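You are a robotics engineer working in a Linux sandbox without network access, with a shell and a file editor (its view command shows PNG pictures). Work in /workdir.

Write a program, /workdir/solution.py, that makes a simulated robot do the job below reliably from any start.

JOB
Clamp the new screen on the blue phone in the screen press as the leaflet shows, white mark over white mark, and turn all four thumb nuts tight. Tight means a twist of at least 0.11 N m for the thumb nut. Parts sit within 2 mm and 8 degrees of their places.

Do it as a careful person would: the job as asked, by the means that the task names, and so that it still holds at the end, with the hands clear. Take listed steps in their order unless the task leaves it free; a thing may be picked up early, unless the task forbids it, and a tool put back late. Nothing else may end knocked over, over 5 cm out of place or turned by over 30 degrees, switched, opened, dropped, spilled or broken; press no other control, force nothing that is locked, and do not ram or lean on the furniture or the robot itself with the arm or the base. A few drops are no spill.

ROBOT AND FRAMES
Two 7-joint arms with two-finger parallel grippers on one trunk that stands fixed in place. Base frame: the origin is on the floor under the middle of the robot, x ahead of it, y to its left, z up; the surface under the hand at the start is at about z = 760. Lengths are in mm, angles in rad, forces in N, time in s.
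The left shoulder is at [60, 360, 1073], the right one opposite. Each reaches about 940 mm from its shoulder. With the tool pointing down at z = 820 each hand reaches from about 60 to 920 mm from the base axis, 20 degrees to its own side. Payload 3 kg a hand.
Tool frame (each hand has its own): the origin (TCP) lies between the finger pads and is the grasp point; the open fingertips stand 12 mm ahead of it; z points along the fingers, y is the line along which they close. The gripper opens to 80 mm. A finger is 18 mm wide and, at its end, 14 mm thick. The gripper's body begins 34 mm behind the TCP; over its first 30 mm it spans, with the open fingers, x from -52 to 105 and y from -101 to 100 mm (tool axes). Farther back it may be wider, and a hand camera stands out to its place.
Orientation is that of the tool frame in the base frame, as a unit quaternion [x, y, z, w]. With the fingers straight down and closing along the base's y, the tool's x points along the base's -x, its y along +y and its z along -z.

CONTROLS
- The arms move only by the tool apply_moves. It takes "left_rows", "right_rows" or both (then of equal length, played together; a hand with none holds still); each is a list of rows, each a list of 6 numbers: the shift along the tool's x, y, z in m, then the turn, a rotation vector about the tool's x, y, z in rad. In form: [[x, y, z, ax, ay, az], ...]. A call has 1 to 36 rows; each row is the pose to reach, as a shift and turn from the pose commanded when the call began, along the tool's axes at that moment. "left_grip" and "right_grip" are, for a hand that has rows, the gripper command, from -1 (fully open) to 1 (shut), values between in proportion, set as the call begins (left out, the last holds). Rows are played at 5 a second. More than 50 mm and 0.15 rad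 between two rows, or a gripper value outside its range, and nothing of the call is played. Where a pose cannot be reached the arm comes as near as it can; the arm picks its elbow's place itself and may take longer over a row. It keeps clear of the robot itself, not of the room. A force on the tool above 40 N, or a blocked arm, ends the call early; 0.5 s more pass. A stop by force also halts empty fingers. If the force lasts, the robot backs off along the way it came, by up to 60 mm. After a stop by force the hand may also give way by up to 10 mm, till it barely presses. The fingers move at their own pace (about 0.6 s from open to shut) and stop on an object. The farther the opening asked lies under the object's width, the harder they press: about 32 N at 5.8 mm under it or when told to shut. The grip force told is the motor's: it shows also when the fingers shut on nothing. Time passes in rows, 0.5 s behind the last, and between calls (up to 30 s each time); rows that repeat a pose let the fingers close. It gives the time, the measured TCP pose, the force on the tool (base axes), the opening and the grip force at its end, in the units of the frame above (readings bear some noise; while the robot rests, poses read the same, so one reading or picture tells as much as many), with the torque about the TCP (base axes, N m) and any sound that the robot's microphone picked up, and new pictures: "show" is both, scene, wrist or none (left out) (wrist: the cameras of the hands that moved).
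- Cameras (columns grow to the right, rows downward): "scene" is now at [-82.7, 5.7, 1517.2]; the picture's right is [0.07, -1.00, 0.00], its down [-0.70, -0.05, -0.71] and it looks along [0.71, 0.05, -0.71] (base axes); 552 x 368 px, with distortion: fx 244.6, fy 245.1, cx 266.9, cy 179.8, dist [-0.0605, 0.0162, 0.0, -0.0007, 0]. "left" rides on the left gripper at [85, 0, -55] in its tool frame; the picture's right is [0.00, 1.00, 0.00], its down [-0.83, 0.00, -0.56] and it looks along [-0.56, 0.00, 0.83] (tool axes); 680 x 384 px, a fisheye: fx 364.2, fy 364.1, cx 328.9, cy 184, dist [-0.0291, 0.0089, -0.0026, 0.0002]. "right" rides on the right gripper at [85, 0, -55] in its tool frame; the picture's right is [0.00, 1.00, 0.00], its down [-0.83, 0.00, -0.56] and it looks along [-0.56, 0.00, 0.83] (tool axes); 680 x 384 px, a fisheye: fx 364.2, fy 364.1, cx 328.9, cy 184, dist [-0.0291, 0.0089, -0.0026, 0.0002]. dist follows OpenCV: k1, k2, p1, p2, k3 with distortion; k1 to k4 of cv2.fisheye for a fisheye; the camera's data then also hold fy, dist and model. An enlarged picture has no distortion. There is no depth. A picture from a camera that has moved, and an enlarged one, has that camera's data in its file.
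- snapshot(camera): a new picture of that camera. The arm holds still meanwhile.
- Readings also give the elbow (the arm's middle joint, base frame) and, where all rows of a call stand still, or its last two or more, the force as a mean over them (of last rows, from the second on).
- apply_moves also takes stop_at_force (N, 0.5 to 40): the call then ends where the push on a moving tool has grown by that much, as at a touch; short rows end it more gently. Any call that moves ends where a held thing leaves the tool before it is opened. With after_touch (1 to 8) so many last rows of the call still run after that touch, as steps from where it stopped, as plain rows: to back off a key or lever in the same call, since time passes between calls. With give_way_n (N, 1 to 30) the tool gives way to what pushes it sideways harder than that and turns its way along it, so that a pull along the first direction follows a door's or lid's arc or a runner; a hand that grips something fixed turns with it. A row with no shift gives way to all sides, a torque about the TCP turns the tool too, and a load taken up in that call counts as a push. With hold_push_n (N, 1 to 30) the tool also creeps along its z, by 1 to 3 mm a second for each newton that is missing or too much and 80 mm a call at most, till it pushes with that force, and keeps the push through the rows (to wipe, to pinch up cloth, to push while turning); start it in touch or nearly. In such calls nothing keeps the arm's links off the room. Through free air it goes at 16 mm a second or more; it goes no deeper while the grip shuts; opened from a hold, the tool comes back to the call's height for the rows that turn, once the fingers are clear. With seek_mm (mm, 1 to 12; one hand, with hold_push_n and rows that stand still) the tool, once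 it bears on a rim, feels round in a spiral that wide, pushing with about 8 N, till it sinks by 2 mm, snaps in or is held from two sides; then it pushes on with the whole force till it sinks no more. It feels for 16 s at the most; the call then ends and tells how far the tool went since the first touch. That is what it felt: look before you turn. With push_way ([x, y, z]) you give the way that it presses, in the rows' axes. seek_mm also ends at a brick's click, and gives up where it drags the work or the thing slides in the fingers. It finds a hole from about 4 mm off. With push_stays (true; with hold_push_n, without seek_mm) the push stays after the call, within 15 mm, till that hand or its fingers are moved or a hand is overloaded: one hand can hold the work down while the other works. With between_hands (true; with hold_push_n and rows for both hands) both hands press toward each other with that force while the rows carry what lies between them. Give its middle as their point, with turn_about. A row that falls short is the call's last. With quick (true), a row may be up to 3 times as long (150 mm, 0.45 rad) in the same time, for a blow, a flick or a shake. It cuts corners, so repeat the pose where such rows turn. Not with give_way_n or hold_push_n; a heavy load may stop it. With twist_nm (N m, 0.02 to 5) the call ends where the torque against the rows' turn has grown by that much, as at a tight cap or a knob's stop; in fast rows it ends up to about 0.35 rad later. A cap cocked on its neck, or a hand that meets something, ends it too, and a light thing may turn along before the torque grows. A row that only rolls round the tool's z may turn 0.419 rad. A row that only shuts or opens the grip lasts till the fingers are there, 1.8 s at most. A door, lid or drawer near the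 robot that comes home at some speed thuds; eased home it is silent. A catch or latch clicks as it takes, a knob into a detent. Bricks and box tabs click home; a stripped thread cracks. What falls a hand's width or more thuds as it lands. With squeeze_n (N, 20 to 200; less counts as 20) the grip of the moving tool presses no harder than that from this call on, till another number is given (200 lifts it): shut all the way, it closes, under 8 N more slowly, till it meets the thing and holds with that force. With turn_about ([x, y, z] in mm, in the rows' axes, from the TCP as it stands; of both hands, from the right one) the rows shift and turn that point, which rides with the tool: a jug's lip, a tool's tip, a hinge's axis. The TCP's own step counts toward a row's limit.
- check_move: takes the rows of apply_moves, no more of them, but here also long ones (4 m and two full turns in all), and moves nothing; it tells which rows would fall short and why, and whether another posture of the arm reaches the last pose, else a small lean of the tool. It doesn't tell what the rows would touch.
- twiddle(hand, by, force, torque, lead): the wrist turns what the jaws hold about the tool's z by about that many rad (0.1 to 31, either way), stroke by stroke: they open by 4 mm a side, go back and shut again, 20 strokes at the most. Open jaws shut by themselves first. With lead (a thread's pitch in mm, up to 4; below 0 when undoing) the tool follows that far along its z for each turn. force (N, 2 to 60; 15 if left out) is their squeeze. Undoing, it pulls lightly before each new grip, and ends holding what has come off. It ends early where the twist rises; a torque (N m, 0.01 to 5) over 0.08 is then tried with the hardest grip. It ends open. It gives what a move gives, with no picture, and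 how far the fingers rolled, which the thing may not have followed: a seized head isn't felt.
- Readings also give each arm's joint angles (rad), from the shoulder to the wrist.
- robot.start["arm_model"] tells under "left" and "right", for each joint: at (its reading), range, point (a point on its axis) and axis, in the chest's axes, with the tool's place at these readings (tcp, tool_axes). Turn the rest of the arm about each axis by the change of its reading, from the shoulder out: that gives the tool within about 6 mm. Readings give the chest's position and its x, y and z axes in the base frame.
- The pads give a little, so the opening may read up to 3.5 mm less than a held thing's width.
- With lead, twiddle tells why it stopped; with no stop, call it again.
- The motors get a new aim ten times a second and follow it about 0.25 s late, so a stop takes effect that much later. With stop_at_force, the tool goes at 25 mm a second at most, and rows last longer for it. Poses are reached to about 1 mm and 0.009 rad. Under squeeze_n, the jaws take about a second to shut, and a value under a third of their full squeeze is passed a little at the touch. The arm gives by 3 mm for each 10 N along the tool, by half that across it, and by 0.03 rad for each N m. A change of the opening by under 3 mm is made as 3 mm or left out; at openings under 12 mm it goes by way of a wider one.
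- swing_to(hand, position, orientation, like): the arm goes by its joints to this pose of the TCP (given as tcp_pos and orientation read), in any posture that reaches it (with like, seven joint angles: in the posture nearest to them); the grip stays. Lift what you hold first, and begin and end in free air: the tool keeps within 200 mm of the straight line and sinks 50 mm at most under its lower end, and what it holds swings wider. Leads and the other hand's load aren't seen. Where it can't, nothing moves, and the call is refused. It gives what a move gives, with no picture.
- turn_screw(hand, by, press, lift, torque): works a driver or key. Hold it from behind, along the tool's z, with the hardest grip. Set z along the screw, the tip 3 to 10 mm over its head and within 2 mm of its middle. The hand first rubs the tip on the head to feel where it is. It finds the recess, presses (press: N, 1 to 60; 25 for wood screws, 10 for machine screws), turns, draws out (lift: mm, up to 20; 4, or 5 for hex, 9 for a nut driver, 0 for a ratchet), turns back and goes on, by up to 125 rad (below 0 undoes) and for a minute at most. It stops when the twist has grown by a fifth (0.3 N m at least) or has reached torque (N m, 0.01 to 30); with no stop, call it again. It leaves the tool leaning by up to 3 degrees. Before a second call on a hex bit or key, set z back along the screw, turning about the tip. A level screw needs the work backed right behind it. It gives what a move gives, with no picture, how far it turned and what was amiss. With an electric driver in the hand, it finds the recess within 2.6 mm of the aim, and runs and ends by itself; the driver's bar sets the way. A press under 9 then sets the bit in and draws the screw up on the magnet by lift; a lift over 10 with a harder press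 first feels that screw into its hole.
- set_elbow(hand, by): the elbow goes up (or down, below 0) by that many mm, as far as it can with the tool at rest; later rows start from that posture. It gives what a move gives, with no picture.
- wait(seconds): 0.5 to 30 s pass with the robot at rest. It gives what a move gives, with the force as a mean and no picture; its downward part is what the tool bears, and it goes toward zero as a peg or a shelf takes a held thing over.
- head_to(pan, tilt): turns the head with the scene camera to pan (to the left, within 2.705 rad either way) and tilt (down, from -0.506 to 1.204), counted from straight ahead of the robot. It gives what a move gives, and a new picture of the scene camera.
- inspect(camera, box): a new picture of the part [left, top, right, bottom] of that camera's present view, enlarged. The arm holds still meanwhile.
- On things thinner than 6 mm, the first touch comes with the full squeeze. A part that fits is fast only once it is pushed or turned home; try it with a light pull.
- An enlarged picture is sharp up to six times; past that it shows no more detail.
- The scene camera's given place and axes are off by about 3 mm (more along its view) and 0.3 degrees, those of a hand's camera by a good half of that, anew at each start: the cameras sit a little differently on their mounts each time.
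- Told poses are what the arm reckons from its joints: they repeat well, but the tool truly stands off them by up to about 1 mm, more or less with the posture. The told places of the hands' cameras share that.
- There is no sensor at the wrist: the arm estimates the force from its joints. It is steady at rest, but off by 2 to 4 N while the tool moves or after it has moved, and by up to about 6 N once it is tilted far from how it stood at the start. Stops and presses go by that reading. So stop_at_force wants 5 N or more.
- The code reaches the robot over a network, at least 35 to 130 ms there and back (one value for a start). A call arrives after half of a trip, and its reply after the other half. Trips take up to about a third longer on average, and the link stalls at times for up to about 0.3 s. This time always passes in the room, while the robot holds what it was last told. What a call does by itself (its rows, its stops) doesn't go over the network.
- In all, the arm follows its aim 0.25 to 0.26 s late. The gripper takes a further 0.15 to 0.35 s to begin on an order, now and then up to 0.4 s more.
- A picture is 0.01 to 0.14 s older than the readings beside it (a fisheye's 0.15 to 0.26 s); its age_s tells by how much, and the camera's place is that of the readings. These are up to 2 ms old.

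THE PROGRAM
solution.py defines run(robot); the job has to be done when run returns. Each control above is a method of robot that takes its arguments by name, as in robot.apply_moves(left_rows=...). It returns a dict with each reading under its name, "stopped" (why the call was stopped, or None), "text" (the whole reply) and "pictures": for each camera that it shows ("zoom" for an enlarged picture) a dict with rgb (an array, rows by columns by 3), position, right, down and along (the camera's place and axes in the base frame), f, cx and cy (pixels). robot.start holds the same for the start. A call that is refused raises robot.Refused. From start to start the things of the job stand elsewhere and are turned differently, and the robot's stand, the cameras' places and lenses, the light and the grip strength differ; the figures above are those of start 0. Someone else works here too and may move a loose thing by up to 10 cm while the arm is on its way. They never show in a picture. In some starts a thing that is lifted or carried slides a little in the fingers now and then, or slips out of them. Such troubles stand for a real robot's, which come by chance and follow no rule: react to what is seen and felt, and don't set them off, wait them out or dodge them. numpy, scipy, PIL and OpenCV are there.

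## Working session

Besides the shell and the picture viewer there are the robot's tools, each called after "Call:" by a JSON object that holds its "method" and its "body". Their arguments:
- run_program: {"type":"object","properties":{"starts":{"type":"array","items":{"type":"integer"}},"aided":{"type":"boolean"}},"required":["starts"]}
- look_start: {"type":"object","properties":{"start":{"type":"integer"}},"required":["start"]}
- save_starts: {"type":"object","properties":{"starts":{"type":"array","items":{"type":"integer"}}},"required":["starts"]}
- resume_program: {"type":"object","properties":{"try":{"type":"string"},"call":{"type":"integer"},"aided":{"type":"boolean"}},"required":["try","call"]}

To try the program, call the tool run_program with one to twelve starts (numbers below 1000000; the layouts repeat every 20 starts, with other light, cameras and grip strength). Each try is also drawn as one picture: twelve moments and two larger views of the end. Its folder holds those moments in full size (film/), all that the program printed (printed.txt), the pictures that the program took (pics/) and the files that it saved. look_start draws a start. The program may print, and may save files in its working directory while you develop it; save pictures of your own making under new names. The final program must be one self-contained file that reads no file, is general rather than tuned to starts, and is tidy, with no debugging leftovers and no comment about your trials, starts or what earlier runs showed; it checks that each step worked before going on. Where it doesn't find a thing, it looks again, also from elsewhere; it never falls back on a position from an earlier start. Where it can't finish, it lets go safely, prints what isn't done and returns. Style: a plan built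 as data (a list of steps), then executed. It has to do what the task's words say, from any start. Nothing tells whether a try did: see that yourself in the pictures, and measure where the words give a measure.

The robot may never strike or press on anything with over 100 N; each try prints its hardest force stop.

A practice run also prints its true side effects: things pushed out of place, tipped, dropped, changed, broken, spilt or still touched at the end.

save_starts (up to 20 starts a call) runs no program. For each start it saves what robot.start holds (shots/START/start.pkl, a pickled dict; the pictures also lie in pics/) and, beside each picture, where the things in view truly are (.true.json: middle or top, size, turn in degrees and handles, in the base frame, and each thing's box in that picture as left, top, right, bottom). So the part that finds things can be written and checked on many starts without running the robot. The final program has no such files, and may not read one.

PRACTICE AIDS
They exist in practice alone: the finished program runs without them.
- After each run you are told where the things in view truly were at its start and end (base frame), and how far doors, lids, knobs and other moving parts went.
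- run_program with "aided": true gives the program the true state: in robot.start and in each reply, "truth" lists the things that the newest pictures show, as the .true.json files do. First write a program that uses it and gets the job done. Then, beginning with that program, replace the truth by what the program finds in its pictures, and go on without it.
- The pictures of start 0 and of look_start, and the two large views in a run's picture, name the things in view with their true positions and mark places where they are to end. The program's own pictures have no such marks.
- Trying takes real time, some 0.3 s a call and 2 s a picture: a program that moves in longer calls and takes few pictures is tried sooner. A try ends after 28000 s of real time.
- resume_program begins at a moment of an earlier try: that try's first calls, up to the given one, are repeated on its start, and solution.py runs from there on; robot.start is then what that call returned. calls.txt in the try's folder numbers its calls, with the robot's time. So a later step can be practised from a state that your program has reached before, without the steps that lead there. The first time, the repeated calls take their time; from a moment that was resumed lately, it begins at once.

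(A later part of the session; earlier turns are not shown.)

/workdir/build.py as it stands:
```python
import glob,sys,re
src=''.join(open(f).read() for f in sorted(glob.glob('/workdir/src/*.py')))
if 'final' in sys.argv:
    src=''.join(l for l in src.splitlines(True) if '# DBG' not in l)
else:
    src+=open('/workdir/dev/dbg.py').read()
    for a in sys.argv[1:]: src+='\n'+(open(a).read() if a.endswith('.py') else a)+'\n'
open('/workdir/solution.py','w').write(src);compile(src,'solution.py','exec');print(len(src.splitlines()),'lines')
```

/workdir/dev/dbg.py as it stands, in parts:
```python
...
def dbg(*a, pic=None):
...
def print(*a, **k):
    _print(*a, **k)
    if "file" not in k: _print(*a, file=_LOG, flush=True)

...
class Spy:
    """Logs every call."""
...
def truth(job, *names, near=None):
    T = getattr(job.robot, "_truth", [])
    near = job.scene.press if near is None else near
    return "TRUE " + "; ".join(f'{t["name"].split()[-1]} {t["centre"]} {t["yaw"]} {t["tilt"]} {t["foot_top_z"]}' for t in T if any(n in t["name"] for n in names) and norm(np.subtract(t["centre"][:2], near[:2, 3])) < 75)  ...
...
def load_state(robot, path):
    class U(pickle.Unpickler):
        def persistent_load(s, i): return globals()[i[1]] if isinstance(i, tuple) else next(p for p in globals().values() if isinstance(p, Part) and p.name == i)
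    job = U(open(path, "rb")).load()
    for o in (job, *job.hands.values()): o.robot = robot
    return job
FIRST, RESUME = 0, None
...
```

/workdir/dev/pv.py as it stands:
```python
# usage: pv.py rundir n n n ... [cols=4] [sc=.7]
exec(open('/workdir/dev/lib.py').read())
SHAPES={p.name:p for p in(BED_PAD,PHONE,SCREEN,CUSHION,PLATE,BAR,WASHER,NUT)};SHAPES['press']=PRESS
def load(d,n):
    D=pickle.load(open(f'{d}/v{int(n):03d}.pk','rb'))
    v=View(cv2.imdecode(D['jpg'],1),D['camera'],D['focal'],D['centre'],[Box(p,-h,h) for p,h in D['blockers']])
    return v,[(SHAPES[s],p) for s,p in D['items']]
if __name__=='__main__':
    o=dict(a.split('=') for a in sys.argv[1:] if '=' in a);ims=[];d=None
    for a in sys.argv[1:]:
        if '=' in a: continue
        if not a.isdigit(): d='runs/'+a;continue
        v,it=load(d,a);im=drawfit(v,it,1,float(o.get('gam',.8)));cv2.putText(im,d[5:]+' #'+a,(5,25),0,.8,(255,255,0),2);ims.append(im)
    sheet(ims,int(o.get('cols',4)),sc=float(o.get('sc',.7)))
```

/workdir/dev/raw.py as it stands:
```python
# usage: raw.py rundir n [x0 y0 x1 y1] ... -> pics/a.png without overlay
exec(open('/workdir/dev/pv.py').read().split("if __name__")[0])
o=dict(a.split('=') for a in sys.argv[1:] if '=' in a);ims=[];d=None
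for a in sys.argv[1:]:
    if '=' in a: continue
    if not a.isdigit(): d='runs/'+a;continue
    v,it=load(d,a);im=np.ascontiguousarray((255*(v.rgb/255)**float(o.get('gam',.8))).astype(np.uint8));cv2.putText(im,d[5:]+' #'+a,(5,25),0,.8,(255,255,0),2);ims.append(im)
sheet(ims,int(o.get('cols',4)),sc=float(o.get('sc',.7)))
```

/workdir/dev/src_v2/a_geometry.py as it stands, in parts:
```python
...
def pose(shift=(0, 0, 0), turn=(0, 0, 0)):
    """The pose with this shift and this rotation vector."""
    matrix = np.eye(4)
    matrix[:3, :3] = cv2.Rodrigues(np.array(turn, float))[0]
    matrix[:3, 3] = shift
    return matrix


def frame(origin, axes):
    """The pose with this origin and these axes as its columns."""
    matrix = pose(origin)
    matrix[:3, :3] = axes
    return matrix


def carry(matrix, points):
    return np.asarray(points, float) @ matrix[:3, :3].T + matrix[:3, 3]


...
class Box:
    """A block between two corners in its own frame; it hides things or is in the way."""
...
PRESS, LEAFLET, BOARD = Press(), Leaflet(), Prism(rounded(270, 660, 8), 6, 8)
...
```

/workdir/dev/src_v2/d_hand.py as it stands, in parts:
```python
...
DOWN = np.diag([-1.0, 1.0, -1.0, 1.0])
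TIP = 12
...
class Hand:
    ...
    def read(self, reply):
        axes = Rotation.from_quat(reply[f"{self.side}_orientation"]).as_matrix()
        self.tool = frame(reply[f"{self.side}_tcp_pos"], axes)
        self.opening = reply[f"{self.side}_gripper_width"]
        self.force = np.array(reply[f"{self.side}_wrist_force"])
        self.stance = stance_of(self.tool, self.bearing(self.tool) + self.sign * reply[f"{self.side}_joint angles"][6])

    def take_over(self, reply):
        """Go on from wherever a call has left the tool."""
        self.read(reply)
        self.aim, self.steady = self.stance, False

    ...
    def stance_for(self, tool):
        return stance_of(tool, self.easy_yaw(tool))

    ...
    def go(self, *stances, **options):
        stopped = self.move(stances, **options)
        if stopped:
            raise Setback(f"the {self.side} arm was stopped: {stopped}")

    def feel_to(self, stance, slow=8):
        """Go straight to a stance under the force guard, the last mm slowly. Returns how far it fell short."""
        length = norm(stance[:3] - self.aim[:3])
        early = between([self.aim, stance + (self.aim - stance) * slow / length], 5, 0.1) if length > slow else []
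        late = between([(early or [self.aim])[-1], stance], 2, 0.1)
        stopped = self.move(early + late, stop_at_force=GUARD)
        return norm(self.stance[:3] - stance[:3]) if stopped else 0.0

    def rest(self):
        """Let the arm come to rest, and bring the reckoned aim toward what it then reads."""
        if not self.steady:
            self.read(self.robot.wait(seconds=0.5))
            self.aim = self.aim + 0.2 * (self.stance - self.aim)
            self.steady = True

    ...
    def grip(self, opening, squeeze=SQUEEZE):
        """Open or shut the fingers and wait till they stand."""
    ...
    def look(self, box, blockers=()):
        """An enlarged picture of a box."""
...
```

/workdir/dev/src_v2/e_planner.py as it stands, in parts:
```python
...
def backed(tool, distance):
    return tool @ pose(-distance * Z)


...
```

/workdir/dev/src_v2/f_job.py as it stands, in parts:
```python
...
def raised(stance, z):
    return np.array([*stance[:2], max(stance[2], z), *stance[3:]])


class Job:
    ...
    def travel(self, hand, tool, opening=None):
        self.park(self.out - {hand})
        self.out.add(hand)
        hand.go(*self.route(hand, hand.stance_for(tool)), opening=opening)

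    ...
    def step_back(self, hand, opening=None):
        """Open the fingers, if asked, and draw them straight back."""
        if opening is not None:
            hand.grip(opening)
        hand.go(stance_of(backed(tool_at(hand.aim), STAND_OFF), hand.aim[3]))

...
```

View /workdir/pics/a.png

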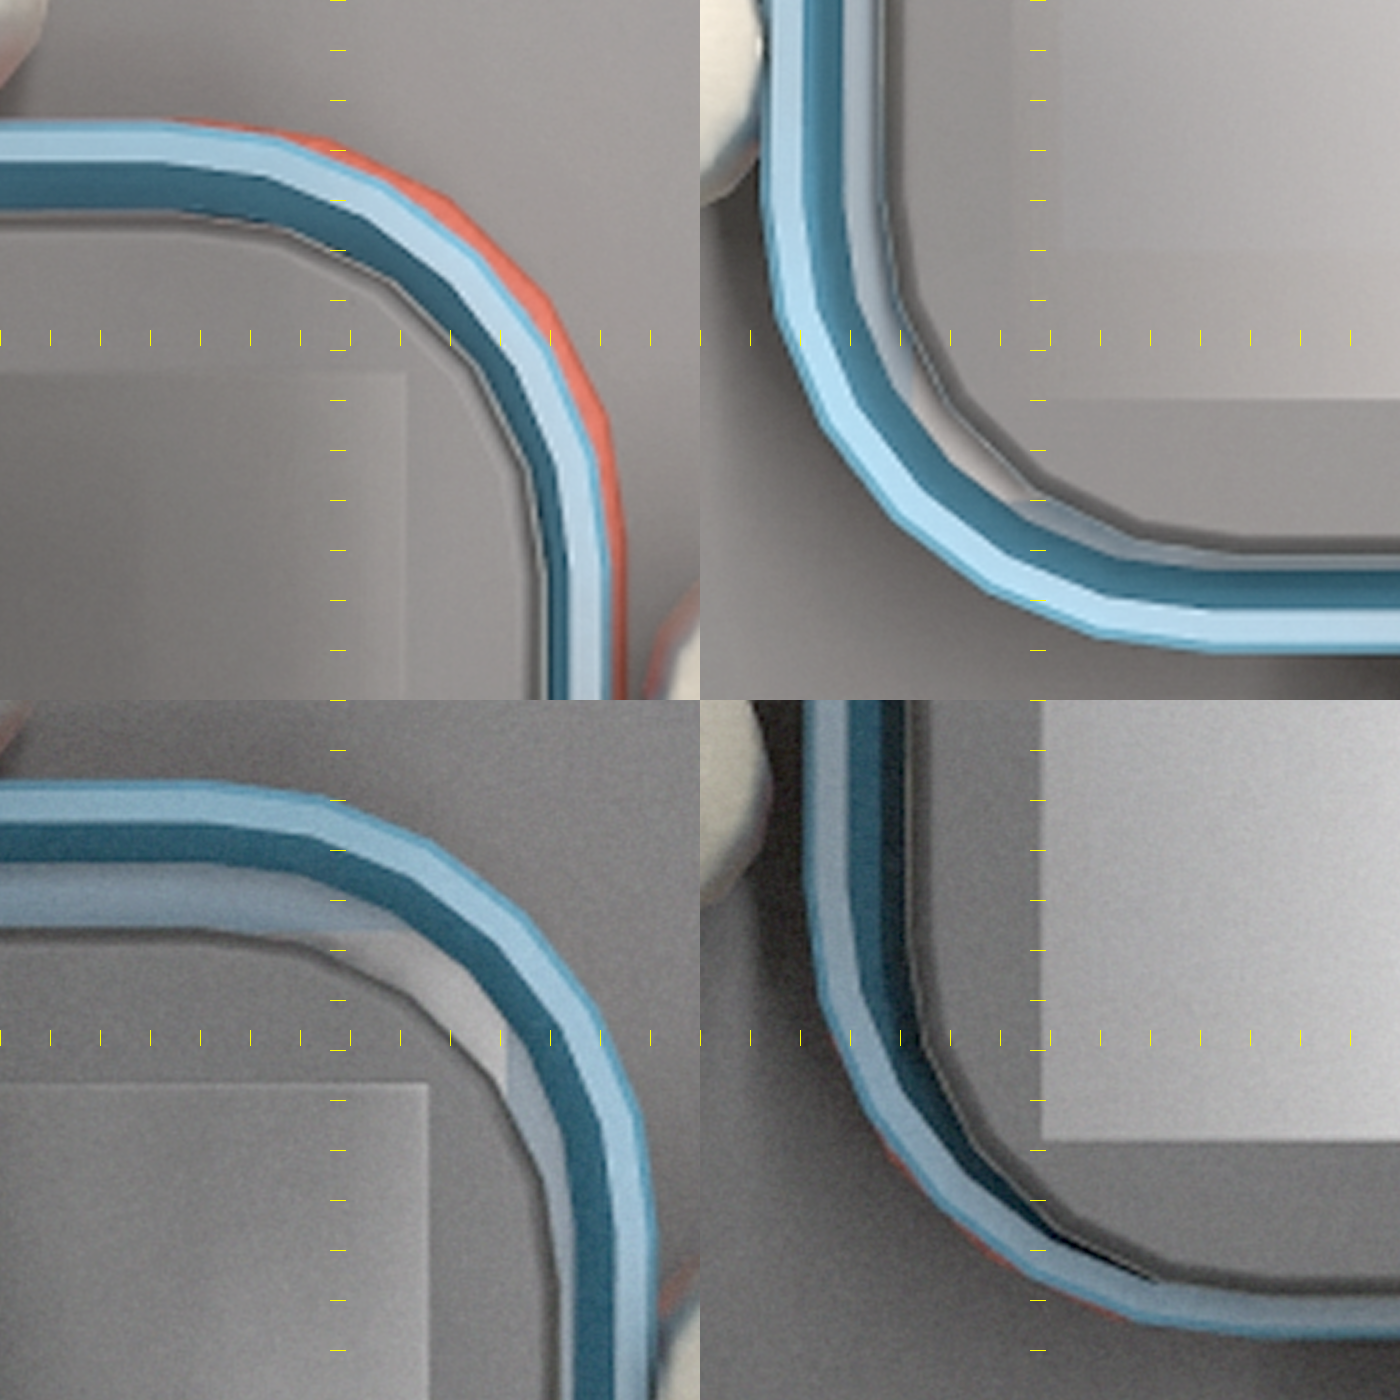

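```bash
cd /workdir && grep -l "TRUE" runs/0[12]*/log.txt runs/03[0-2]*/log.txt | tr '\n' ' '; echo; for r in runs/030_start39 runs/029_start39 runs/032_start42 runs/023_start27 runs/023_start22; do echo $r; grep "TRUE" $r/log.txt | tail -2 | cut -c1-900; done; cat dev/x_lock.py; tail -30 runs/030_start39/log.txt | cut -c1-200
```

```text
runs/017_start22/log.txt runs/017_start27/log.txt runs/023_start22/log.txt runs/023_start27/log.txt runs/024_start30/log.txt runs/024_start31/log.txt runs/024_start32/log.txt runs/024_start33/log.txt runs/024_start34/log.txt runs/024_start35/log.txt runs/024_start36/log.txt runs/024_start37/log.txt runs/024_start38/log.txt runs/024_start39/log.txt runs/026_start32/log.txt runs/026_start39/log.txt runs/026_start40/log.txt runs/026_start41/log.txt runs/026_start42/log.txt runs/026_start43/log.txt runs/026_start44/log.txt runs/026_start45/log.txt runs/026_start46/log.txt runs/026_start47/log.txt runs/026_start48/log.txt runs/026_start49/log.txt runs/031_start42/log.txt 
runs/030_start39
runs/029_start39
runs/032_start42
runs/023_start27
       TRUE nut [524.0, 100.0, 834.0] 8.0 0 [827.0, 841.0]; nut [610.0, 180.0, 835.0] 124.0 0 [828.0, 842.0]; nut [610.0, 100.0, 839.0] -52.0 0 [832.0, 846.0] 
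       TRUE nut [524.0, 100.0, 834.0] 8.0 0 [827.0, 841.0]; nut [610.0, 180.0, 835.0] 124.0 0 [828.0, 842.0]; nut [524.0, 180.0, 839.0] 155.0 0 [832.0, 846.0]; nut [610.0, 100.0, 834.0] 67.0 0 [827.0, 841.0] 
runs/023_start22
       TRUE nut [610.0, 30.0, 833.0] -82.0 0 [826.0, 841.0]; nut [524.0, -50.0, 839.0] 120.0 0 [832.0, 846.0] 
       TRUE nut [610.0, 30.0, 834.0] -76.0 0 [827.0, 841.0]; nut [523.0, -50.0, 834.0] -23.0 0 [827.0, 841.0]; nut [609.0, -50.0, 839.0] 158.0 0 [832.0, 846.0] 
def nut_angle(job, hand, stud):
    nut = job.nut_on(stud)
    press = job.scene.press
    view = hand.look(NUT.box(press @ nut.place, 6))
    guesses = [press @ pose((*stud, nut.place[2, 3]), k * np.pi / 18 * Z) for k in range(3)]
    fit = locate(view, NUT, guesses, [2 * X, 2 * Y, 2 * Z], 0.7, (1, 1, 1, 0.02, 0.02, 0.2))
    return fit

def run(robot):
    robot, job = begin(robot)
    stud = (-43, -40)
    hand = job.reach_nut(stud); side = hand.side
    def mom():
        r = robot.wait(seconds=0.5); hand.read(r)
        return r[f"{side}_moment"][2]
    def align_flats():
        fit = nut_angle(job, hand, stud)
        a = heading(fit.place)
        goal = hand.aim.copy(); goal[3] += wrap(a + np.pi / 12 - hand.stance[3], np.pi / 6)
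        hand.go(goal); hand.rest()
        return f"nut {np.degrees(a) % 30:.1f} s{fit.support:.2f} fing {np.degrees(hand.stance[3]) % 30:.1f}"
    def stroke(deg):
        tag = align_flats()
        m0 = mom(); y0 = hand.stance[3]
        hand.move([hand.aim] * 4, opening=0, squeeze_n=200)
        m1 = mom()
        hand.go(hand.aim - (0, 0, 0, np.radians(deg), 0, 0))
        m2 = mom(); w = hand.opening; m2b = mom(); y1 = hand.stance[3]
        hand.move([hand.aim] * 3, opening=35)
        m3 = mom()
        nuts_true(job, f"{tag} | {deg:+} ({np.degrees(y0 - y1):+.1f}): shut {m1 - m0:+.2f} held {m2 - m3:.2f} {m2b - m3:.2f} w{w}")
    for deg in (-1, -2, -3, 10, 3, -1, -2, -3, -4, 12, 6, 9, -2, -4, -6):
        stroke(deg)
    dbg(align_flats())
    job.step_back(hand)
+0.18 0.41 0.37 F0.9 2.0 w24.2     60.0/-149   60.0/53     59.0/-64    60.0/-156   ([667.0, 41.0, 801.0], -90.0) None 
+0.19 0.36 0.30 F0.4 0.0 w24.2     60.0/-149   60.0/54     59.0/-64    60.0/-156   ([667.0, 41.0, 801.0], -90.0) None 
  press 0.95 [667.7   40.24 765.66] h -0.7 t 0.1 #19
nut (-43, -40) 0.99 [-43.19 -40.08  59.41] [ 0.1 -0.3 -5.5] 4.5 #20
+0.01 0.31 0.32 F3.3 0.7 w25.1     60.0/-149   60.0/44     59.0/-64    60.0/-156   ([667.0, 41.0, 801.0], -90.0) None 
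-0.03 0.13 0.12 F0.6 -0.1 w25.1    60.0/-149   60.0/44     59.0/-64    60.0/-156   ([667.0, 41.0, 801.0], -90.0) None 
  press 0.94 [667.44  40.26 765.9 ] h -0.7 t 0.1 #21
nut (43, -40) 0.99 [ 43.02 -39.86  59.43] [-0.3 -0.4 -3.4] 4.5 #22
+0.00 -0.02 0.00 F0.2 0.3 w23.5    60.0/-149   60.0/45     59.0/-68    60.0/-156   ([667.0, 41.0, 801.0], -90.0) None 
-0.03 0.01 0.00 F0.6 0.0 w23.5     60.0/-149   60.0/46     59.0/-68    60.0/-155   ([667.0, 41.0, 801.0], -90.0) None 
  press 0.97 [667.77  39.67 765.65] h -0.6 t 0.1 #23
nut (-43, 40) 0.99 [-43.26  40.07  60.4 ] [-0.1 -0.3 24.4] 4.5 #24
+0.11 0.15 0.12 F0.8 0.1 w23.5     60.0/-149   60.0/46     59.0/-68    60.0/160    ([667.0, 41.0, 801.0], -90.0) None 
+0.07 0.15 0.15 F2.1 -0.1 w23.5    60.0/-149   60.0/47     59.0/-68    60.0/115    ([667.0, 41.0, 801.0], -90.0) None 
  press 0.89 [667.1   41.04 765.91] h -0.7 t 0.1 #25
nut (43, 40) 0.97 [42.92 39.82 60.07] [0.1 0.1 1.3] 4.5 #26
+0.22 0.42 0.40 F2.1 0.1 w24.2     60.0/-150   60.0/47     59.0/-68    60.0/115    ([668.0, 41.0, 801.0], -91.0) None 
+0.00 0.50 0.43 F4.4 0.1 w24.2     60.0/-150   60.0/47     59.0/-68    60.0/115    ([668.0, 41.0, 801.0], -91.0) None 
  press 0.94 [668.23  40.3  765.72] h -0.8 t 0.1 #27
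nut (-43, -40) 0.99 [-43.23 -40.09  59.48] [  0.1  -0.4 -11.3] 4.5 #28
-0.01 0.33 0.32 F0.3 0.3 w25.1     60.0/-150   60.0/43     59.0/-68    60.0/115    ([668.0, 41.0, 801.0], -91.0) None 
+0.06 0.20 0.20 F1.0 0.1 w25.1     60.0/-150   60.0/43     59.0/-68    60.0/115    ([668.0, 41.0, 801.0], -91.0) None 
  press 0.93 [667.79  40.75 765.75] h -0.8 t 0.1 #29
nut (43, -40) 0.99 [ 43.02 -39.85  59.37] [-0.4 -0.3 20.9] 4.5 #30
-0.08 0.00 0.04 F1.0 0.3 w23.5     60.0/-150   60.0/43     59.0/-70    60.0/115    ([668.0, 41.0, 801.0], -91.0) None 
+0.01 -0.01 -0.01 F0.8 0.5 w23.5   60.0/-150   60.0/43     59.0/-69    60.0/115    ([668.0, 41.0, 801.0], -91.0) None 
  press 0.99 [667.83  40.02 765.61] h -0.8 t 0.1 #31
nut (-43, 40) 0.99 [-43.22  40.11  60.1 ] [-0.1 -0.2 24.7] 4.5 #32
+0.08 0.15 0.09 F1.5 0.5 w23.5     60.0/-150   60.0/43     59.0/-69    60.0/69     ([668.0, 41.0, 801.0], -91.0) None 
+0.24 0.24 0.13 F1.2 1.5 w23.5     60.0/-150   60.0/43     59.0/-69    60.0/24     ([668.0, 41.0, 801.0], -91.0) None 
```

```bash
cd /workdir && for r in runs/024_start3* runs/026_start*; do echo -n "${r:5} "; grep -h "TRUE" $r/log.txt | grep -E "phone|screen \[" | sed 's/; press.*//; s/ *TRUE//' | tail -2 | tr '\n' ' '; echo; done | cut -c1-170; ls runs/026_start40/pics | tail -3; tail -3 runs/026_start40/log.txt | cut -c1-900
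```

```text
024_start30  phone [517.0, -60.0, 792.0] -90.0 0 [787.0, 796.0]   phone [517.0, -60.0, 792.0] -90.0 0 [787.0, 796.0]; screen [518.0, -60.0, 797.0] -90.0 1 [795.0, 800.0] 
024_start31  phone [617.0, -10.0, 792.0] -90.0 0 [787.0, 796.0]; screen [617.0, -10.0, 797.0] -90.0 1 [794.0, 800.0]  phone [617.0, -10.0, 792.0] -90.0 0 [787.0, 796.0]; 
024_start32  phone [617.0, 40.0, 792.0] -90.0 0 [787.0, 796.0]  
024_start33  phone [567.0, -60.0, 792.0] -90.0 0 [787.0, 796.0]   phone [567.0, -60.0, 792.0] -90.0 0 [787.0, 796.0]; screen [567.0, -60.0, 797.0] -90.0 0 [796.0, 799.0] 
024_start34  phone [667.0, -10.0, 792.0] -90.0 0 [787.0, 796.0]   phone [667.0, -10.0, 792.0] -90.0 0 [787.0, 796.0]; screen [667.0, -10.0, 797.0] -89.0 1 [794.0, 800.0] 
024_start35 
024_start36  phone [667.0, 90.0, 792.0] -90.0 0 [787.0, 796.0]   phone [667.0, 90.0, 792.0] -90.0 0 [787.0, 796.0]; screen [667.0, 90.0, 798.0] -90.0 1 [795.0, 800.0] 
024_start37  phone [617.0, -10.0, 792.0] -90.0 0 [787.0, 796.0]  
024_start38  phone [617.0, 90.0, 792.0] -90.0 0 [787.0, 796.0]   phone [617.0, 90.0, 792.0] -90.0 0 [787.0, 796.0]; screen [617.0, 91.0, 797.0] -90.0 1 [794.0, 800.0] 
024_start39  phone [667.0, 40.0, 792.0] -90.0 0 [787.0, 796.0]   phone [667.0, 40.0, 792.0] -90.0 0 [787.0, 796.0]; screen [667.0, 40.0, 797.0] -90.0 0 [796.0, 799.0] 
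026_start32  phone [617.0, 40.0, 792.0] -90.0 0 [787.0, 796.0]   phone [617.0, 40.0, 792.0] -90.0 0 [787.0, 796.0]; screen [618.0, 40.0, 797.0] -90.0 1 [795.0, 800.0] 
026_start39  phone [667.0, 40.0, 792.0] -90.0 0 [787.0, 796.0]   phone [667.0, 40.0, 792.0] -90.0 0 [787.0, 796.0]; screen [667.0, 41.0, 797.0] -90.0 1 [794.0, 800.0] 
026_start40  phone [717.0, 40.0, 792.0] -90.0 0 [787.0, 796.0]   phone [717.0, 40.0, 792.0] -90.0 0 [787.0, 796.0]; screen [717.0, 40.0, 798.0] -90.0 0 [796.0, 799.0] 
026_start41  phone [617.0, 90.0, 792.0] -90.0 0 [787.0, 796.0]   phone [617.0, 90.0, 792.0] -90.0 0 [787.0, 796.0]; screen [617.0, 90.0, 797.0] -90.0 1 [794.0, 800.0] 
026_start42  phone [567.0, -10.0, 792.0] -90.0 0 [787.0, 796.0]   phone [567.0, -10.0, 792.0] -90.0 0 [787.0, 796.0]; screen [566.0, -10.0, 797.0] -90.0 0 [796.0, 799.0] 
026_start43  phone [717.0, 40.0, 792.0] -90.0 0 [787.0, 796.0]   phone [717.0, 40.0, 792.0] -90.0 0 [787.0, 796.0]; screen [716.0, 41.0, 797.0] -90.0 1 [794.0, 800.0] 
026_start44  phone [667.0, 90.0, 792.0] -90.0 0 [787.0, 796.0]   phone [667.0, 90.0, 792.0] -90.0 0 [787.0, 796.0]; screen [667.0, 91.0, 797.0] -90.0 1 [794.0, 800.0] 
026_start45  phone [617.0, 90.0, 792.0] -90.0 0 [787.0, 796.0]   phone [617.0, 90.0, 792.0] -90.0 0 [787.0, 796.0]; screen [616.0, 90.0, 797.0] -90.0 1 [795.0, 800.0] 
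026_start46  phone [617.0, -10.0, 792.0] -90.0 0 [787.0, 796.0]   phone [617.0, -10.0, 792.0] -90.0 0 [787.0, 796.0]; screen [617.0, -9.0, 797.0] -90.0 1 [794.0, 800.0] 
026_start47  phone [567.0, 140.0, 792.0] -90.0 0 [787.0, 796.0]   phone [567.0, 140.0, 792.0] -90.0 0 [787.0, 796.0]; screen [567.0, 140.0, 797.0] -90.0 1 [794.0, 800.0] 
026_start48  phone [617.0, 90.0, 792.0] -90.0 0 [787.0, 796.0]   phone [617.0, 90.0, 792.0] -90.0 0 [787.0, 796.0]; screen [618.0, 90.0, 797.0] -90.0 2 [794.0, 800.0] 
026_start49  phone [517.0, 40.0, 792.0] -90.0 0 [787.0, 796.0]   phone [517.0, 40.0, 792.0] -90.0 0 [787.0, 796.0]; screen [517.0, 40.0, 797.0] -89.0 1 [795.0, 800.0] 
654_zoom.png
664_zoom.json
664_zoom.png
nut (-43, 40) 1.0 [-43.19  39.97  59.42] [ 0.2 -0.4 -0.4] 6.35 #127
twiddle 6.3 0.035 2 the twist at the wrist rose to the torque asked for [672.4   79.6  843.9   -0.93   0.    -0.  ] 1420.3 
The screen is clamped and all four nuts are tight.
```

```bash
cd /workdir && grep "^== 6" runs/026_start42/log.txt runs/026_start40/log.txt; cat > dev/x_firm.py <<'EOF'
def corners(job, hand, tag, which=((1,1),(-1,-1))):
    scene = job.scene
    for sx, sy in which:
        c = carry(scene.press, (sx * 26, sy * 66, 30))
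        R = (pose(turn=-hand.sign * 1.57 * Z) @ DOWN @ pose(turn=0.25 * Y))[:3, :3]
        tool = frame(c + (0, 0, 150) - R @ hand.mount[:3, 3], R)
        hand.go(hand.stance_for(tool))
        view = hand.look(Box(pose(c), (-11, -11, -2), (11, 11, 2)))
        dbg("corner", tag, sx, sy, pic=(view, [(PRESS, scene.press)]))

def tr(job, hand):
    job.robot.snapshot(camera=hand.side)
    return truth(job, "screen", "phone", "pad").split("; press")[0]

def press_at(job, hand, at):
    tool = pose(carry(job.scene.press, (*at, 33.5 + TIP)), -1.57 * Z) @ DOWN
    job.travel(hand, backed(tool, 45), opening=4)
    hand.grip(4)
    hand.feel_to(hand.stance_for(backed(tool, 2)))
    start = hand.aim
    for d in (5, 8, 10, 12, 13, 14, 15, 16):
        hand.go(start - (0, 0, d, 0, 0, 0), step=1); hand.rest()
        dbg("  pressed", at, d, (hand.stance - start)[:3], hand.force, tr(job, hand) if hand.force[2] > 28 else "")
        if hand.force[2] > 33: break
    hand.go(start, step=2)
    job.step_back(hand)
    dbg(tr(job, hand))

def run(robot):
    robot = Spy(robot)
    job = load_state(robot, f"/workdir/runs/{RESUME}/state06.pk")
    for h in job.hands.values(): h.take_over(robot.start)
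    hand = job.hands["left"]
    hand.go(raised(hand.aim, 880))
    corners(job, hand, 0)
    press_at(job, hand, (0, 0))
    hand.go(raised(hand.aim, 880))
    corners(job, hand, 1)
    press_at(job, hand, (0, 55))
    press_at(job, hand, (0, -55))
    hand.go(raised(hand.aim, 880))
    corners(job, hand, 2)
EOF
python3 build.py dev/x_firm.py 'RESUME="026_start42"'
```

```text
runs/026_start42/log.txt:== 6 lay the cushion pad call 105 clock 141.2 
runs/026_start40/log.txt:== 6 lay the cushion pad call 124 clock 194.9 
1604 lines
```

Call:
{"method": "resume_program", "body": {"try": "026_start42", "call": 105, "aided": true}}

```text
start 42: the program crashed; ended at 172 s after 27 calls; force stops 1, the hardest at 40 N; side effects: sp screen is still touched; picture: runs/038_start42/film.png
truly, at the start (base frame, mm): bed pad middle [591.0, 185.0, 775.0], turned -90.0 degrees; screenless phone middle [505.0, 185.0, 771.0], turned -90.0 degrees; new screen middle [419.0, 185.0, 775.0], turned -90.0 degrees; cushion pad middle [591.0, -205.0, 775.0], turned -90.0 degrees; press plate middle [505.0, -205.0, 770.0], turned -90.0 degrees; clamp bar middle [525.0, 292.0, 771.0], turned -90.0 degrees; clamp bar middle [584.0, -331.0, 771.0], turned 57.0 degrees; thick washer middle [363.0, -53.0, 766.0], turned 112.0 degrees; thick washer middle [366.0, 15.0, 767.0], turned -110.0 degrees; thick washer middle [440.0, 302.0, 769.0], turned 166.0 degrees; thick washer middle [441.0, -128.0, 769.0], turned 171.0 degrees; thumb nut middle [410.0, -86.0, 773.0], turned 1.0 degrees; thumb nut middle [462.0, -41.0, 773.0], turned 113.0 degrees; thumb nut middle [378.0, -173.0, 773.0], turned 147.0 degrees; thumb nut middle [500.0, -305.0, 773.0], turned 2.0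 degrees; leaflet middle [745.0, 30.0, 893.0], turned -90.0 degrees
truly, at the end (base frame, mm): bed pad middle [567.0, -11.0, 784.0], turned -90.0 degrees; screenless phone middle [568.0, -11.0, 791.0], turned -90.0 degrees; new screen middle [568.0, -11.0, 797.0], turned -90.0 degrees; cushion pad middle [591.0, -205.0, 775.0], turned -90.0 degrees; press plate middle [505.0, -205.0, 770.0], turned -90.0 degrees; clamp bar middle [525.0, 292.0, 771.0], turned -90.0 degrees; clamp bar middle [584.0, -331.0, 771.0], turned 57.0 degrees; thick washer middle [363.0, -53.0, 766.0], turned 111.0 degrees; thick washer middle [366.0, 15.0, 767.0], turned -110.0 degrees; thick washer middle [440.0, 302.0, 769.0], turned 165.0 degrees; thick washer middle [441.0, -128.0, 769.0], turned 171.0 degrees; thumb nut middle [410.0, -86.0, 773.0], turned 0.0 degrees; thumb nut middle [462.0, -41.0, 773.0], turned 113.0 degrees; thumb nut middle [378.0, -173.0, 773.0], turned 147.0 degrees; thumb nut middle [500.0, -305.0, 773.0], turned 2.0 degrees; screen press middle [567.0, -10.0, 801.0], turned -90.0 degrees
truly, parts that move: picture frame strut turns from -88 (shut) to 0 (open) degrees: 0 at the start, 0 to 0 on the way, 0 at the end
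Traceback (most recent call last):
  File "solution.py", line 1595, in run
    press_at(job, hand, (0, 0))
    ~~~~~~~~^^^^^^^^^^^^^^^^^^^
  File "solution.py", line 1581, in press_at
    hand.go(start - (0, 0, d, 0, 0, 0), step=1); hand.rest()
    ~~~~~~~^^^^^^^^^^^^^^^^^^^^^^^^^^^^^^^^^^^^
  File "solution.py", line 760, in go
    raise Setback(f"the {self.side} arm was stopped: {stopped}")
<run_path>.Setback: the left arm was stopped: stopped in row 3 (left hand): the force on the tool passed its limit at 40 N (the readings are from after the stop); the commanded pose is now the measured one
```

```bash
cd /workdir && cat runs/038_start42/log.txt | cut -c1-260; python3 dev/raw.py 038_start42 1 3 5 2 4 6 cols=3 sc=0.7
```

```text
corner 0 1 1 #1
corner 0 -1 -1 #2
  pressed (0, 0) 5 [ 1.02 -0.1  -2.6 ] [-1.6 -0.5  4.7]  
  pressed (0, 0) 8 [ 1.12 -0.4  -3.  ] [-2.4  0.9 12.8]  
  pressed (0, 0) 10 [ 1.62 -0.4  -3.2 ] [-3.5  0.  16.9]  
  pressed (0, 0) 12 [ 1.62 -0.6  -3.6 ] [-3.7  1.4 22.9]  
  pressed (0, 0) 13 [ 1.62 -0.6  -3.7 ] [-6.   3.3 29.1] TRUE pad [567.0, -10.0, 784.0] -90.0 0 [782.0, 787.0]; phone [568.0, -11.0, 791.0] -90.0 0 [786.0, 796.0]; screen [568.0, -11.0, 796.0] -90.0 0 [794.0, 799.0] 
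  pressed (0, 0) 14 [ 1.62 -0.6  -4.5 ] [-4.4  4.6 32.6] TRUE pad [567.0, -10.0, 784.0] -90.0 0 [781.0, 786.0]; phone [568.0, -11.0, 790.0] -90.0 0 [785.0, 795.0]; screen [568.0, -11.0, 796.0] -90.0 0 [793.0, 798.0] Traceback (most recent call last):
  File "/workdir/dev/raw.py", line 7, in <module>
    v,it=load(d,a);im=np.ascontiguousarray((255*(v.rgb/255)**float(o.get('gam',.8))).astype(np.uint8));cv2.putText(im,d[5:]+' #'+a,(5,25),0,.8,(255,255,0),2);ims.append(im)
         ~~~~^^^^^
  File "<string>", line 5, in load
FileNotFoundError: [Errno 2] No such file or directory: 'runs/038_start42/v003.pk'
```

View /workdir/pics/a.png

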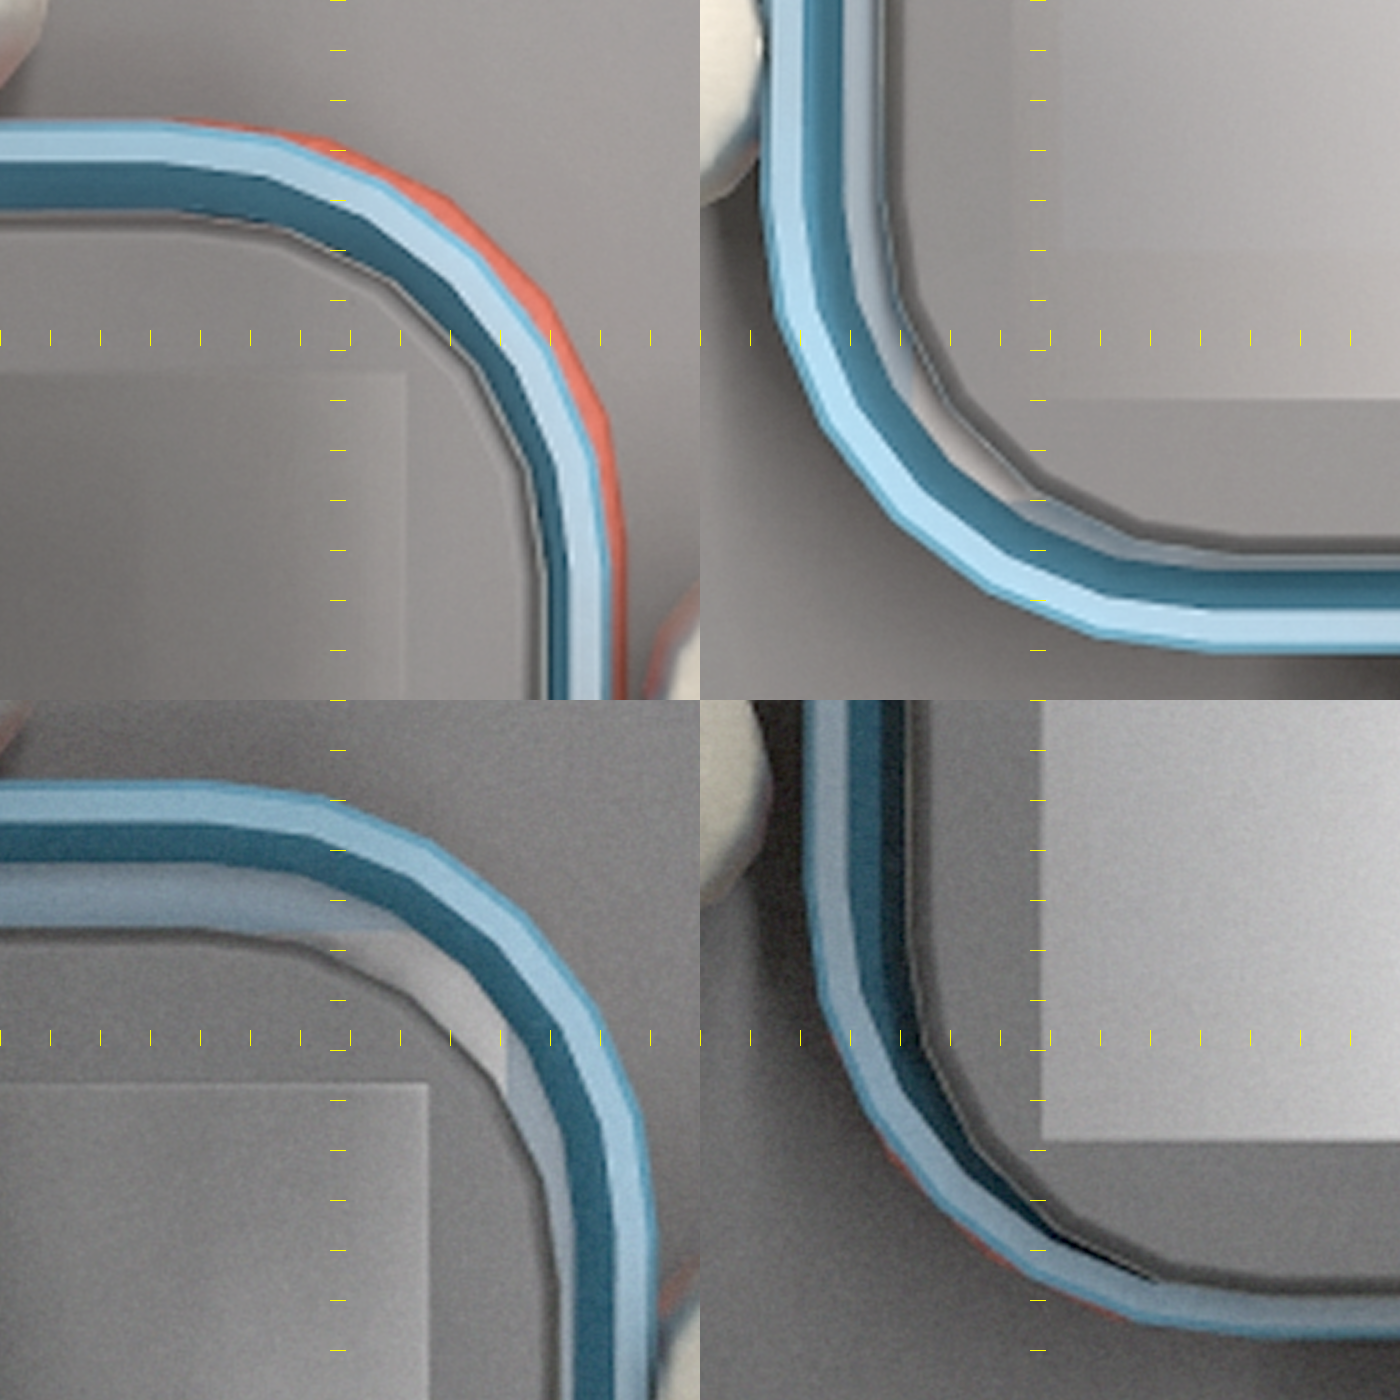

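```bash
cd /workdir && python3 - <<'EOF'
import glob,re
for r in sorted(glob.glob('runs/026_start*')):
    L=open(r+'/log.txt').read().split('\n')
    sc=[l for l in L if 'screen [' in l]
    ph=[l for l in L if 'phone [' in l and 'TRUE' in l]
    s=re.search(r'screen (\[.*?\] \S+ \d \[.*?\])',sc[-1]).group(1); p=re.search(r'phone (\[.*?\])',ph[-1]).group(1)
    import numpy as np
    d=np.array(eval(s.split(']')[0]+']'))-eval(p)
    last={}
    for l in L:
        m=re.match(r'nut \((.*?)\) \S+ \[(.*?)\] \[.*?\] (\S+)',l)
        if m: last.setdefault(m.group(1),[]).append((float(m.group(2).split()[2]),float(m.group(3))))
    print(r[-2:],d[:2],s.split(']',1)[1],' | '.join(f'{k}: {v[-1][0]:.1f} t{v[-1][1]:.1f} n{len(v)}' for k,v in last.items()))
EOF
```

```text
32 [1. 0.]  -90.0 1 [795.0, 800.0] 43, 40: 60.2 t6.0 n5 | -43, -40: 60.5 t5.4 n5 | 43, -40: 59.9 t6.2 n5 | -43, 40: 60.6 t5.5 n5
39 [0. 1.]  -90.0 1 [794.0, 800.0] 43, 40: 60.2 t5.8 n9 | -43, -40: 59.6 t7.9 n9 | 43, -40: 59.6 t7.2 n9 | -43, 40: 60.8 t6.3 n9
40 [0. 0.]  -90.0 0 [796.0, 799.0] 43, 40: 60.1 t6.0 n5 | -43, -40: 59.6 t6.1 n5 | 43, -40: 59.9 t5.9 n5 | -43, 40: 59.4 t6.3 n5
41 [0. 0.]  -90.0 1 [794.0, 800.0] 43, 40: 60.2 t5.9 n5 | -43, -40: 59.7 t5.9 n5 | 43, -40: 60.0 t6.0 n5 | -43, 40: 59.2 t6.4 n5
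42 [-1.  0.]  -90.0 0 [796.0, 799.0] 43, 40: 59.9 t5.9 n5 | -43, -40: 59.8 t6.0 n5 | 43, -40: 59.1 t6.5 n5 | -43, 40: 60.0 t6.1 n5
43 [-1.  1.]  -90.0 1 [794.0, 800.0] 43, 40: 61.2 t5.0 n5 | -43, -40: 59.7 t5.9 n5 | 43, -40: 59.8 t5.8 n5 | -43, 40: 61.0 t5.0 n5
44 [0. 1.]  -90.0 1 [794.0, 800.0] 43, 40: 60.2 t5.9 n5 | -43, -40: 59.6 t6.0 n5 | 43, -40: 59.3 t6.5 n5 | -43, 40: 60.0 t5.8 n5
45 [-1.  0.]  -90.0 1 [795.0, 800.0] 43, 40: 60.4 t6.0 n7 | -43, -40: 60.7 t5.2 n7 | 43, -40: 60.1 t6.2 n7 | -43, 40: 60.5 t5.1 n7
46 [0. 1.]  -90.0 1 [794.0, 800.0] 43, 40: 60.6 t5.5 n5 | -43, -40: 60.0 t5.6 n5 | 43, -40: 59.6 t6.1 n5 | -43, 40: 61.0 t5.0 n5
47 [0. 0.]  -90.0 1 [794.0, 800.0] 43, 40: 61.0 t5.2 n5 | -43, -40: 59.5 t6.0 n5 | 43, -40: 60.2 t6.0 n5 | -43, 40: 60.0 t5.8 n5
48 [1. 0.]  -90.0 2 [794.0, 800.0] 43, 40: 61.4 t4.9 n5 | -43, -40: 59.5 t5.9 n5 | 43, -40: 60.0 t6.1 n5 | -43, 40: 60.7 t4.9 n5
49 [0. 0.]  -89.0 1 [795.0, 800.0] 43, 40: 60.2 t5.5 n5 | -43, -40: 60.4 t5.3 n5 | 43, -40: 59.6 t6.1 n5 | -43, 40: 60.8 t5.1 n5
```

```bash
cd /workdir && for r in 027_start39 028_start39 029_start39 030_start39 031_start42 032_start42; do echo "== $r $(wc -l < runs/$r/log.txt) $(grep -A3 '^def run' runs/$r/solution.py | tail -3 | tr '\n' ' ' | cut -c1-120)"; done; grep -v "^  press" runs/032_start42/log.txt | cut -c1-130 | head -60; grep twiddle runs/026_start40/log.txt | cut -c1-150 | head -20
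```

```text
== 027_start39 28     robot = Spy(robot)     job = load_state(robot, f"/workdir/runs/{RESUME}/state26.pk")     for h in job.hands.values()
== 028_start39 34     robot = Spy(robot)     job = load_state(robot, f"/workdir/runs/{RESUME}/state26.pk")     for h in job.hands.values()
== 029_start39 27     robot, job = begin(robot)     side = "left"     job.handiest = lambda place: job.hands[side] 
== 030_start39 65     robot, job = begin(robot)     side = "left"     job.handiest = lambda place: job.hands[side] 
== 031_start42 44     robot = Spy(robot)     job = Job(robot)     job.survey(); job.calibrate("right"); job.calibrate("left") 
== 032_start42 18     robot, job = begin(robot)     stud = (-43, -40)     hand = job.reach_nut(stud); side = hand.side 
nut (-43, -40) 1.0 [-43.11 -40.09  59.72] [ 0.1 -0.4  0.6] 6.03 #2
nut 0.3 s1.00 fing 15.0 | -1 (-0.6): shut -0.03 held -0.16 -0.15 w24.6 -           60.0/1      -           -           ([567.0, -1
nut 1.2 s1.00 fing 16.1 | -2 (-1.9): shut +0.03 held -0.18 -0.18 w24.8 -           60.0/3      -           -           ([567.0, -1
nut 3.1 s1.00 fing 17.9 | -3 (-2.9): shut -0.01 held -0.09 -0.08 w24.6 -           60.0/6      -           -           ([567.0, -1
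nut 6.0 s1.00 fing 20.8 | +10 (+9.3): shut -0.02 held 0.24 0.19 w24.6 -           60.0/0      -           -           ([567.0, -10
nut 29.7 s1.00 fing 14.7 | +3 (+2.5): shut -0.02 held 0.22 0.19 w24.6 -           60.0/0      -           -           ([567.0, -10
nut 29.8 s1.00 fing 14.8 | -1 (-0.9): shut -0.01 held -0.10 -0.05 w24.6 -           60.0/0      -           -           ([567.0, -
nut 0.5 s1.00 fing 15.8 | -2 (-1.6): shut +0.00 held -0.04 0.02 w24.6 -           60.0/2      -           -           ([567.0, -10
nut 1.8 s1.00 fing 17.0 | -3 (-2.6): shut -0.03 held -0.12 -0.12 w24.6 -           60.0/5      -           -           ([567.0, -1
nut 4.6 s1.00 fing 19.7 | -4 (-4.2): shut +0.00 held -0.09 -0.09 w24.6 -           60.0/9      -           -           ([567.0, -1
nut 8.6 s1.00 fing 23.4 | +12 (+11.5): shut -0.01 held 0.25 0.21 w24.6 -           60.0/0      -           -           ([567.0, -1
nut 29.8 s1.00 fing 14.8 | +6 (+5.6): shut -0.03 held 0.23 0.20 w24.6 -           60.0/0      -           -           ([567.0, -10
nut 29.8 s1.00 fing 15.0 | +9 (+8.7): shut -0.01 held 0.12 0.13 w24.4 -           60.0/0      -           -           ([567.0, -10
nut 29.7 s1.00 fing 14.5 | -2 (-2.0): shut -0.02 held -0.12 -0.03 w24.6 -           60.0/1      -           -           ([567.0, -
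nut 1.4 s1.00 fing 16.4 | -4 (-3.7): shut +0.00 held -0.08 -0.04 w24.6 -           60.0/5      -           -           ([567.0, -1
nut 5.0 s1.00 fing 20.1 | -6 (-6.1): shut +0.00 held -0.05 -0.02 w24.6 -           60.0/11     -           -           ([567.0, -1
nut 10.7 s1.00 fing 25.7 
twiddle 18.8 18.85 7 None [758.9   80.2  850.    -3.95  -0.    -0.  ] 644.8 
twiddle 18.8 18.85 7 None [673.2    0.2  850.    -3.95  -0.01  -0.01] 721.8 
twiddle 18.8 18.85 7 None [759.4    0.2  849.2   -3.96   0.    -0.01] 798.7 
twiddle 18.8 18.85 7 None [673.4   79.1  849.9   -3.95   0.01  -0.  ] 875.9 
twiddle 9.4 9.425 4 None [759.2   80.   846.6   -3.94   0.01  -0.  ] 919.9 
twiddle 9.4 9.425 4 None [673.5   -0.5  846.9   -3.95   0.    -0.  ] 964.2 
twiddle 9.4 9.425 4 None [759.6    0.   846.    -3.95   0.    -0.  ] 1008.2 
twiddle 9.4 9.425 4 None [672.7   79.7  847.    -3.94   0.01  -0.  ] 1052.2 
twiddle 6.3 6.283 3 None [758.7   80.3  846.4   -3.94   0.    -0.  ] 1084.8 
twiddle 6.3 6.283 3 None [672.6    0.1  846.    -3.94  -0.    -0.  ] 1119.2 
twiddle 6.3 6.283 3 None [759.6   -0.2  845.6   -3.95   0.    -0.  ] 1152.2 
twiddle 6.3 6.283 3 None [672.5   79.9  845.3   -3.95   0.     0.  ] 1185.0 
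twiddle 6.3 3.229 4 the twist at the wrist rose to the torque asked for [759.    79.6  845.7   -1.27  -0.     0.  ] 1222.9 
twiddle 6.3 3.543 4 the twist at the wrist rose to the torque asked for [673.2   -0.2  844.6   -1.21   0.     0.  ] 1256.7 
twiddle 6.3 2.496 3 the twist at the wrist rose to the torque asked for [759.     0.1  845.2   -3.01  -0.     0.  ] 1281.6 
twiddle 6.3 5.323 6 the twist at the wrist rose to the torque asked for [671.9   79.4  845.2   -2.5   -0.     0.01] 1332.5 
twiddle 6.3 0.384 2 the twist at the wrist rose to the torque asked for [758.4   81.1  845.4   -1.22  -0.     0.  ] 1355.5 
twiddle 6.3 0.384 2 the twist at the wrist rose to the torque asked for [673.    -0.2  844.3   -1.21  -0.     0.  ] 1378.7 
twiddle 6.3 0.035 2 the twist at the wrist rose to the torque asked for [759.1    0.2  845.    -0.97   0.    -0.  ] 1399.3 
twiddle 6.3 0.035 2 the twist at the wrist rose to the torque asked for [672.4   79.6  843.9   -0.93   0.    -0.  ] 1420.3 
```

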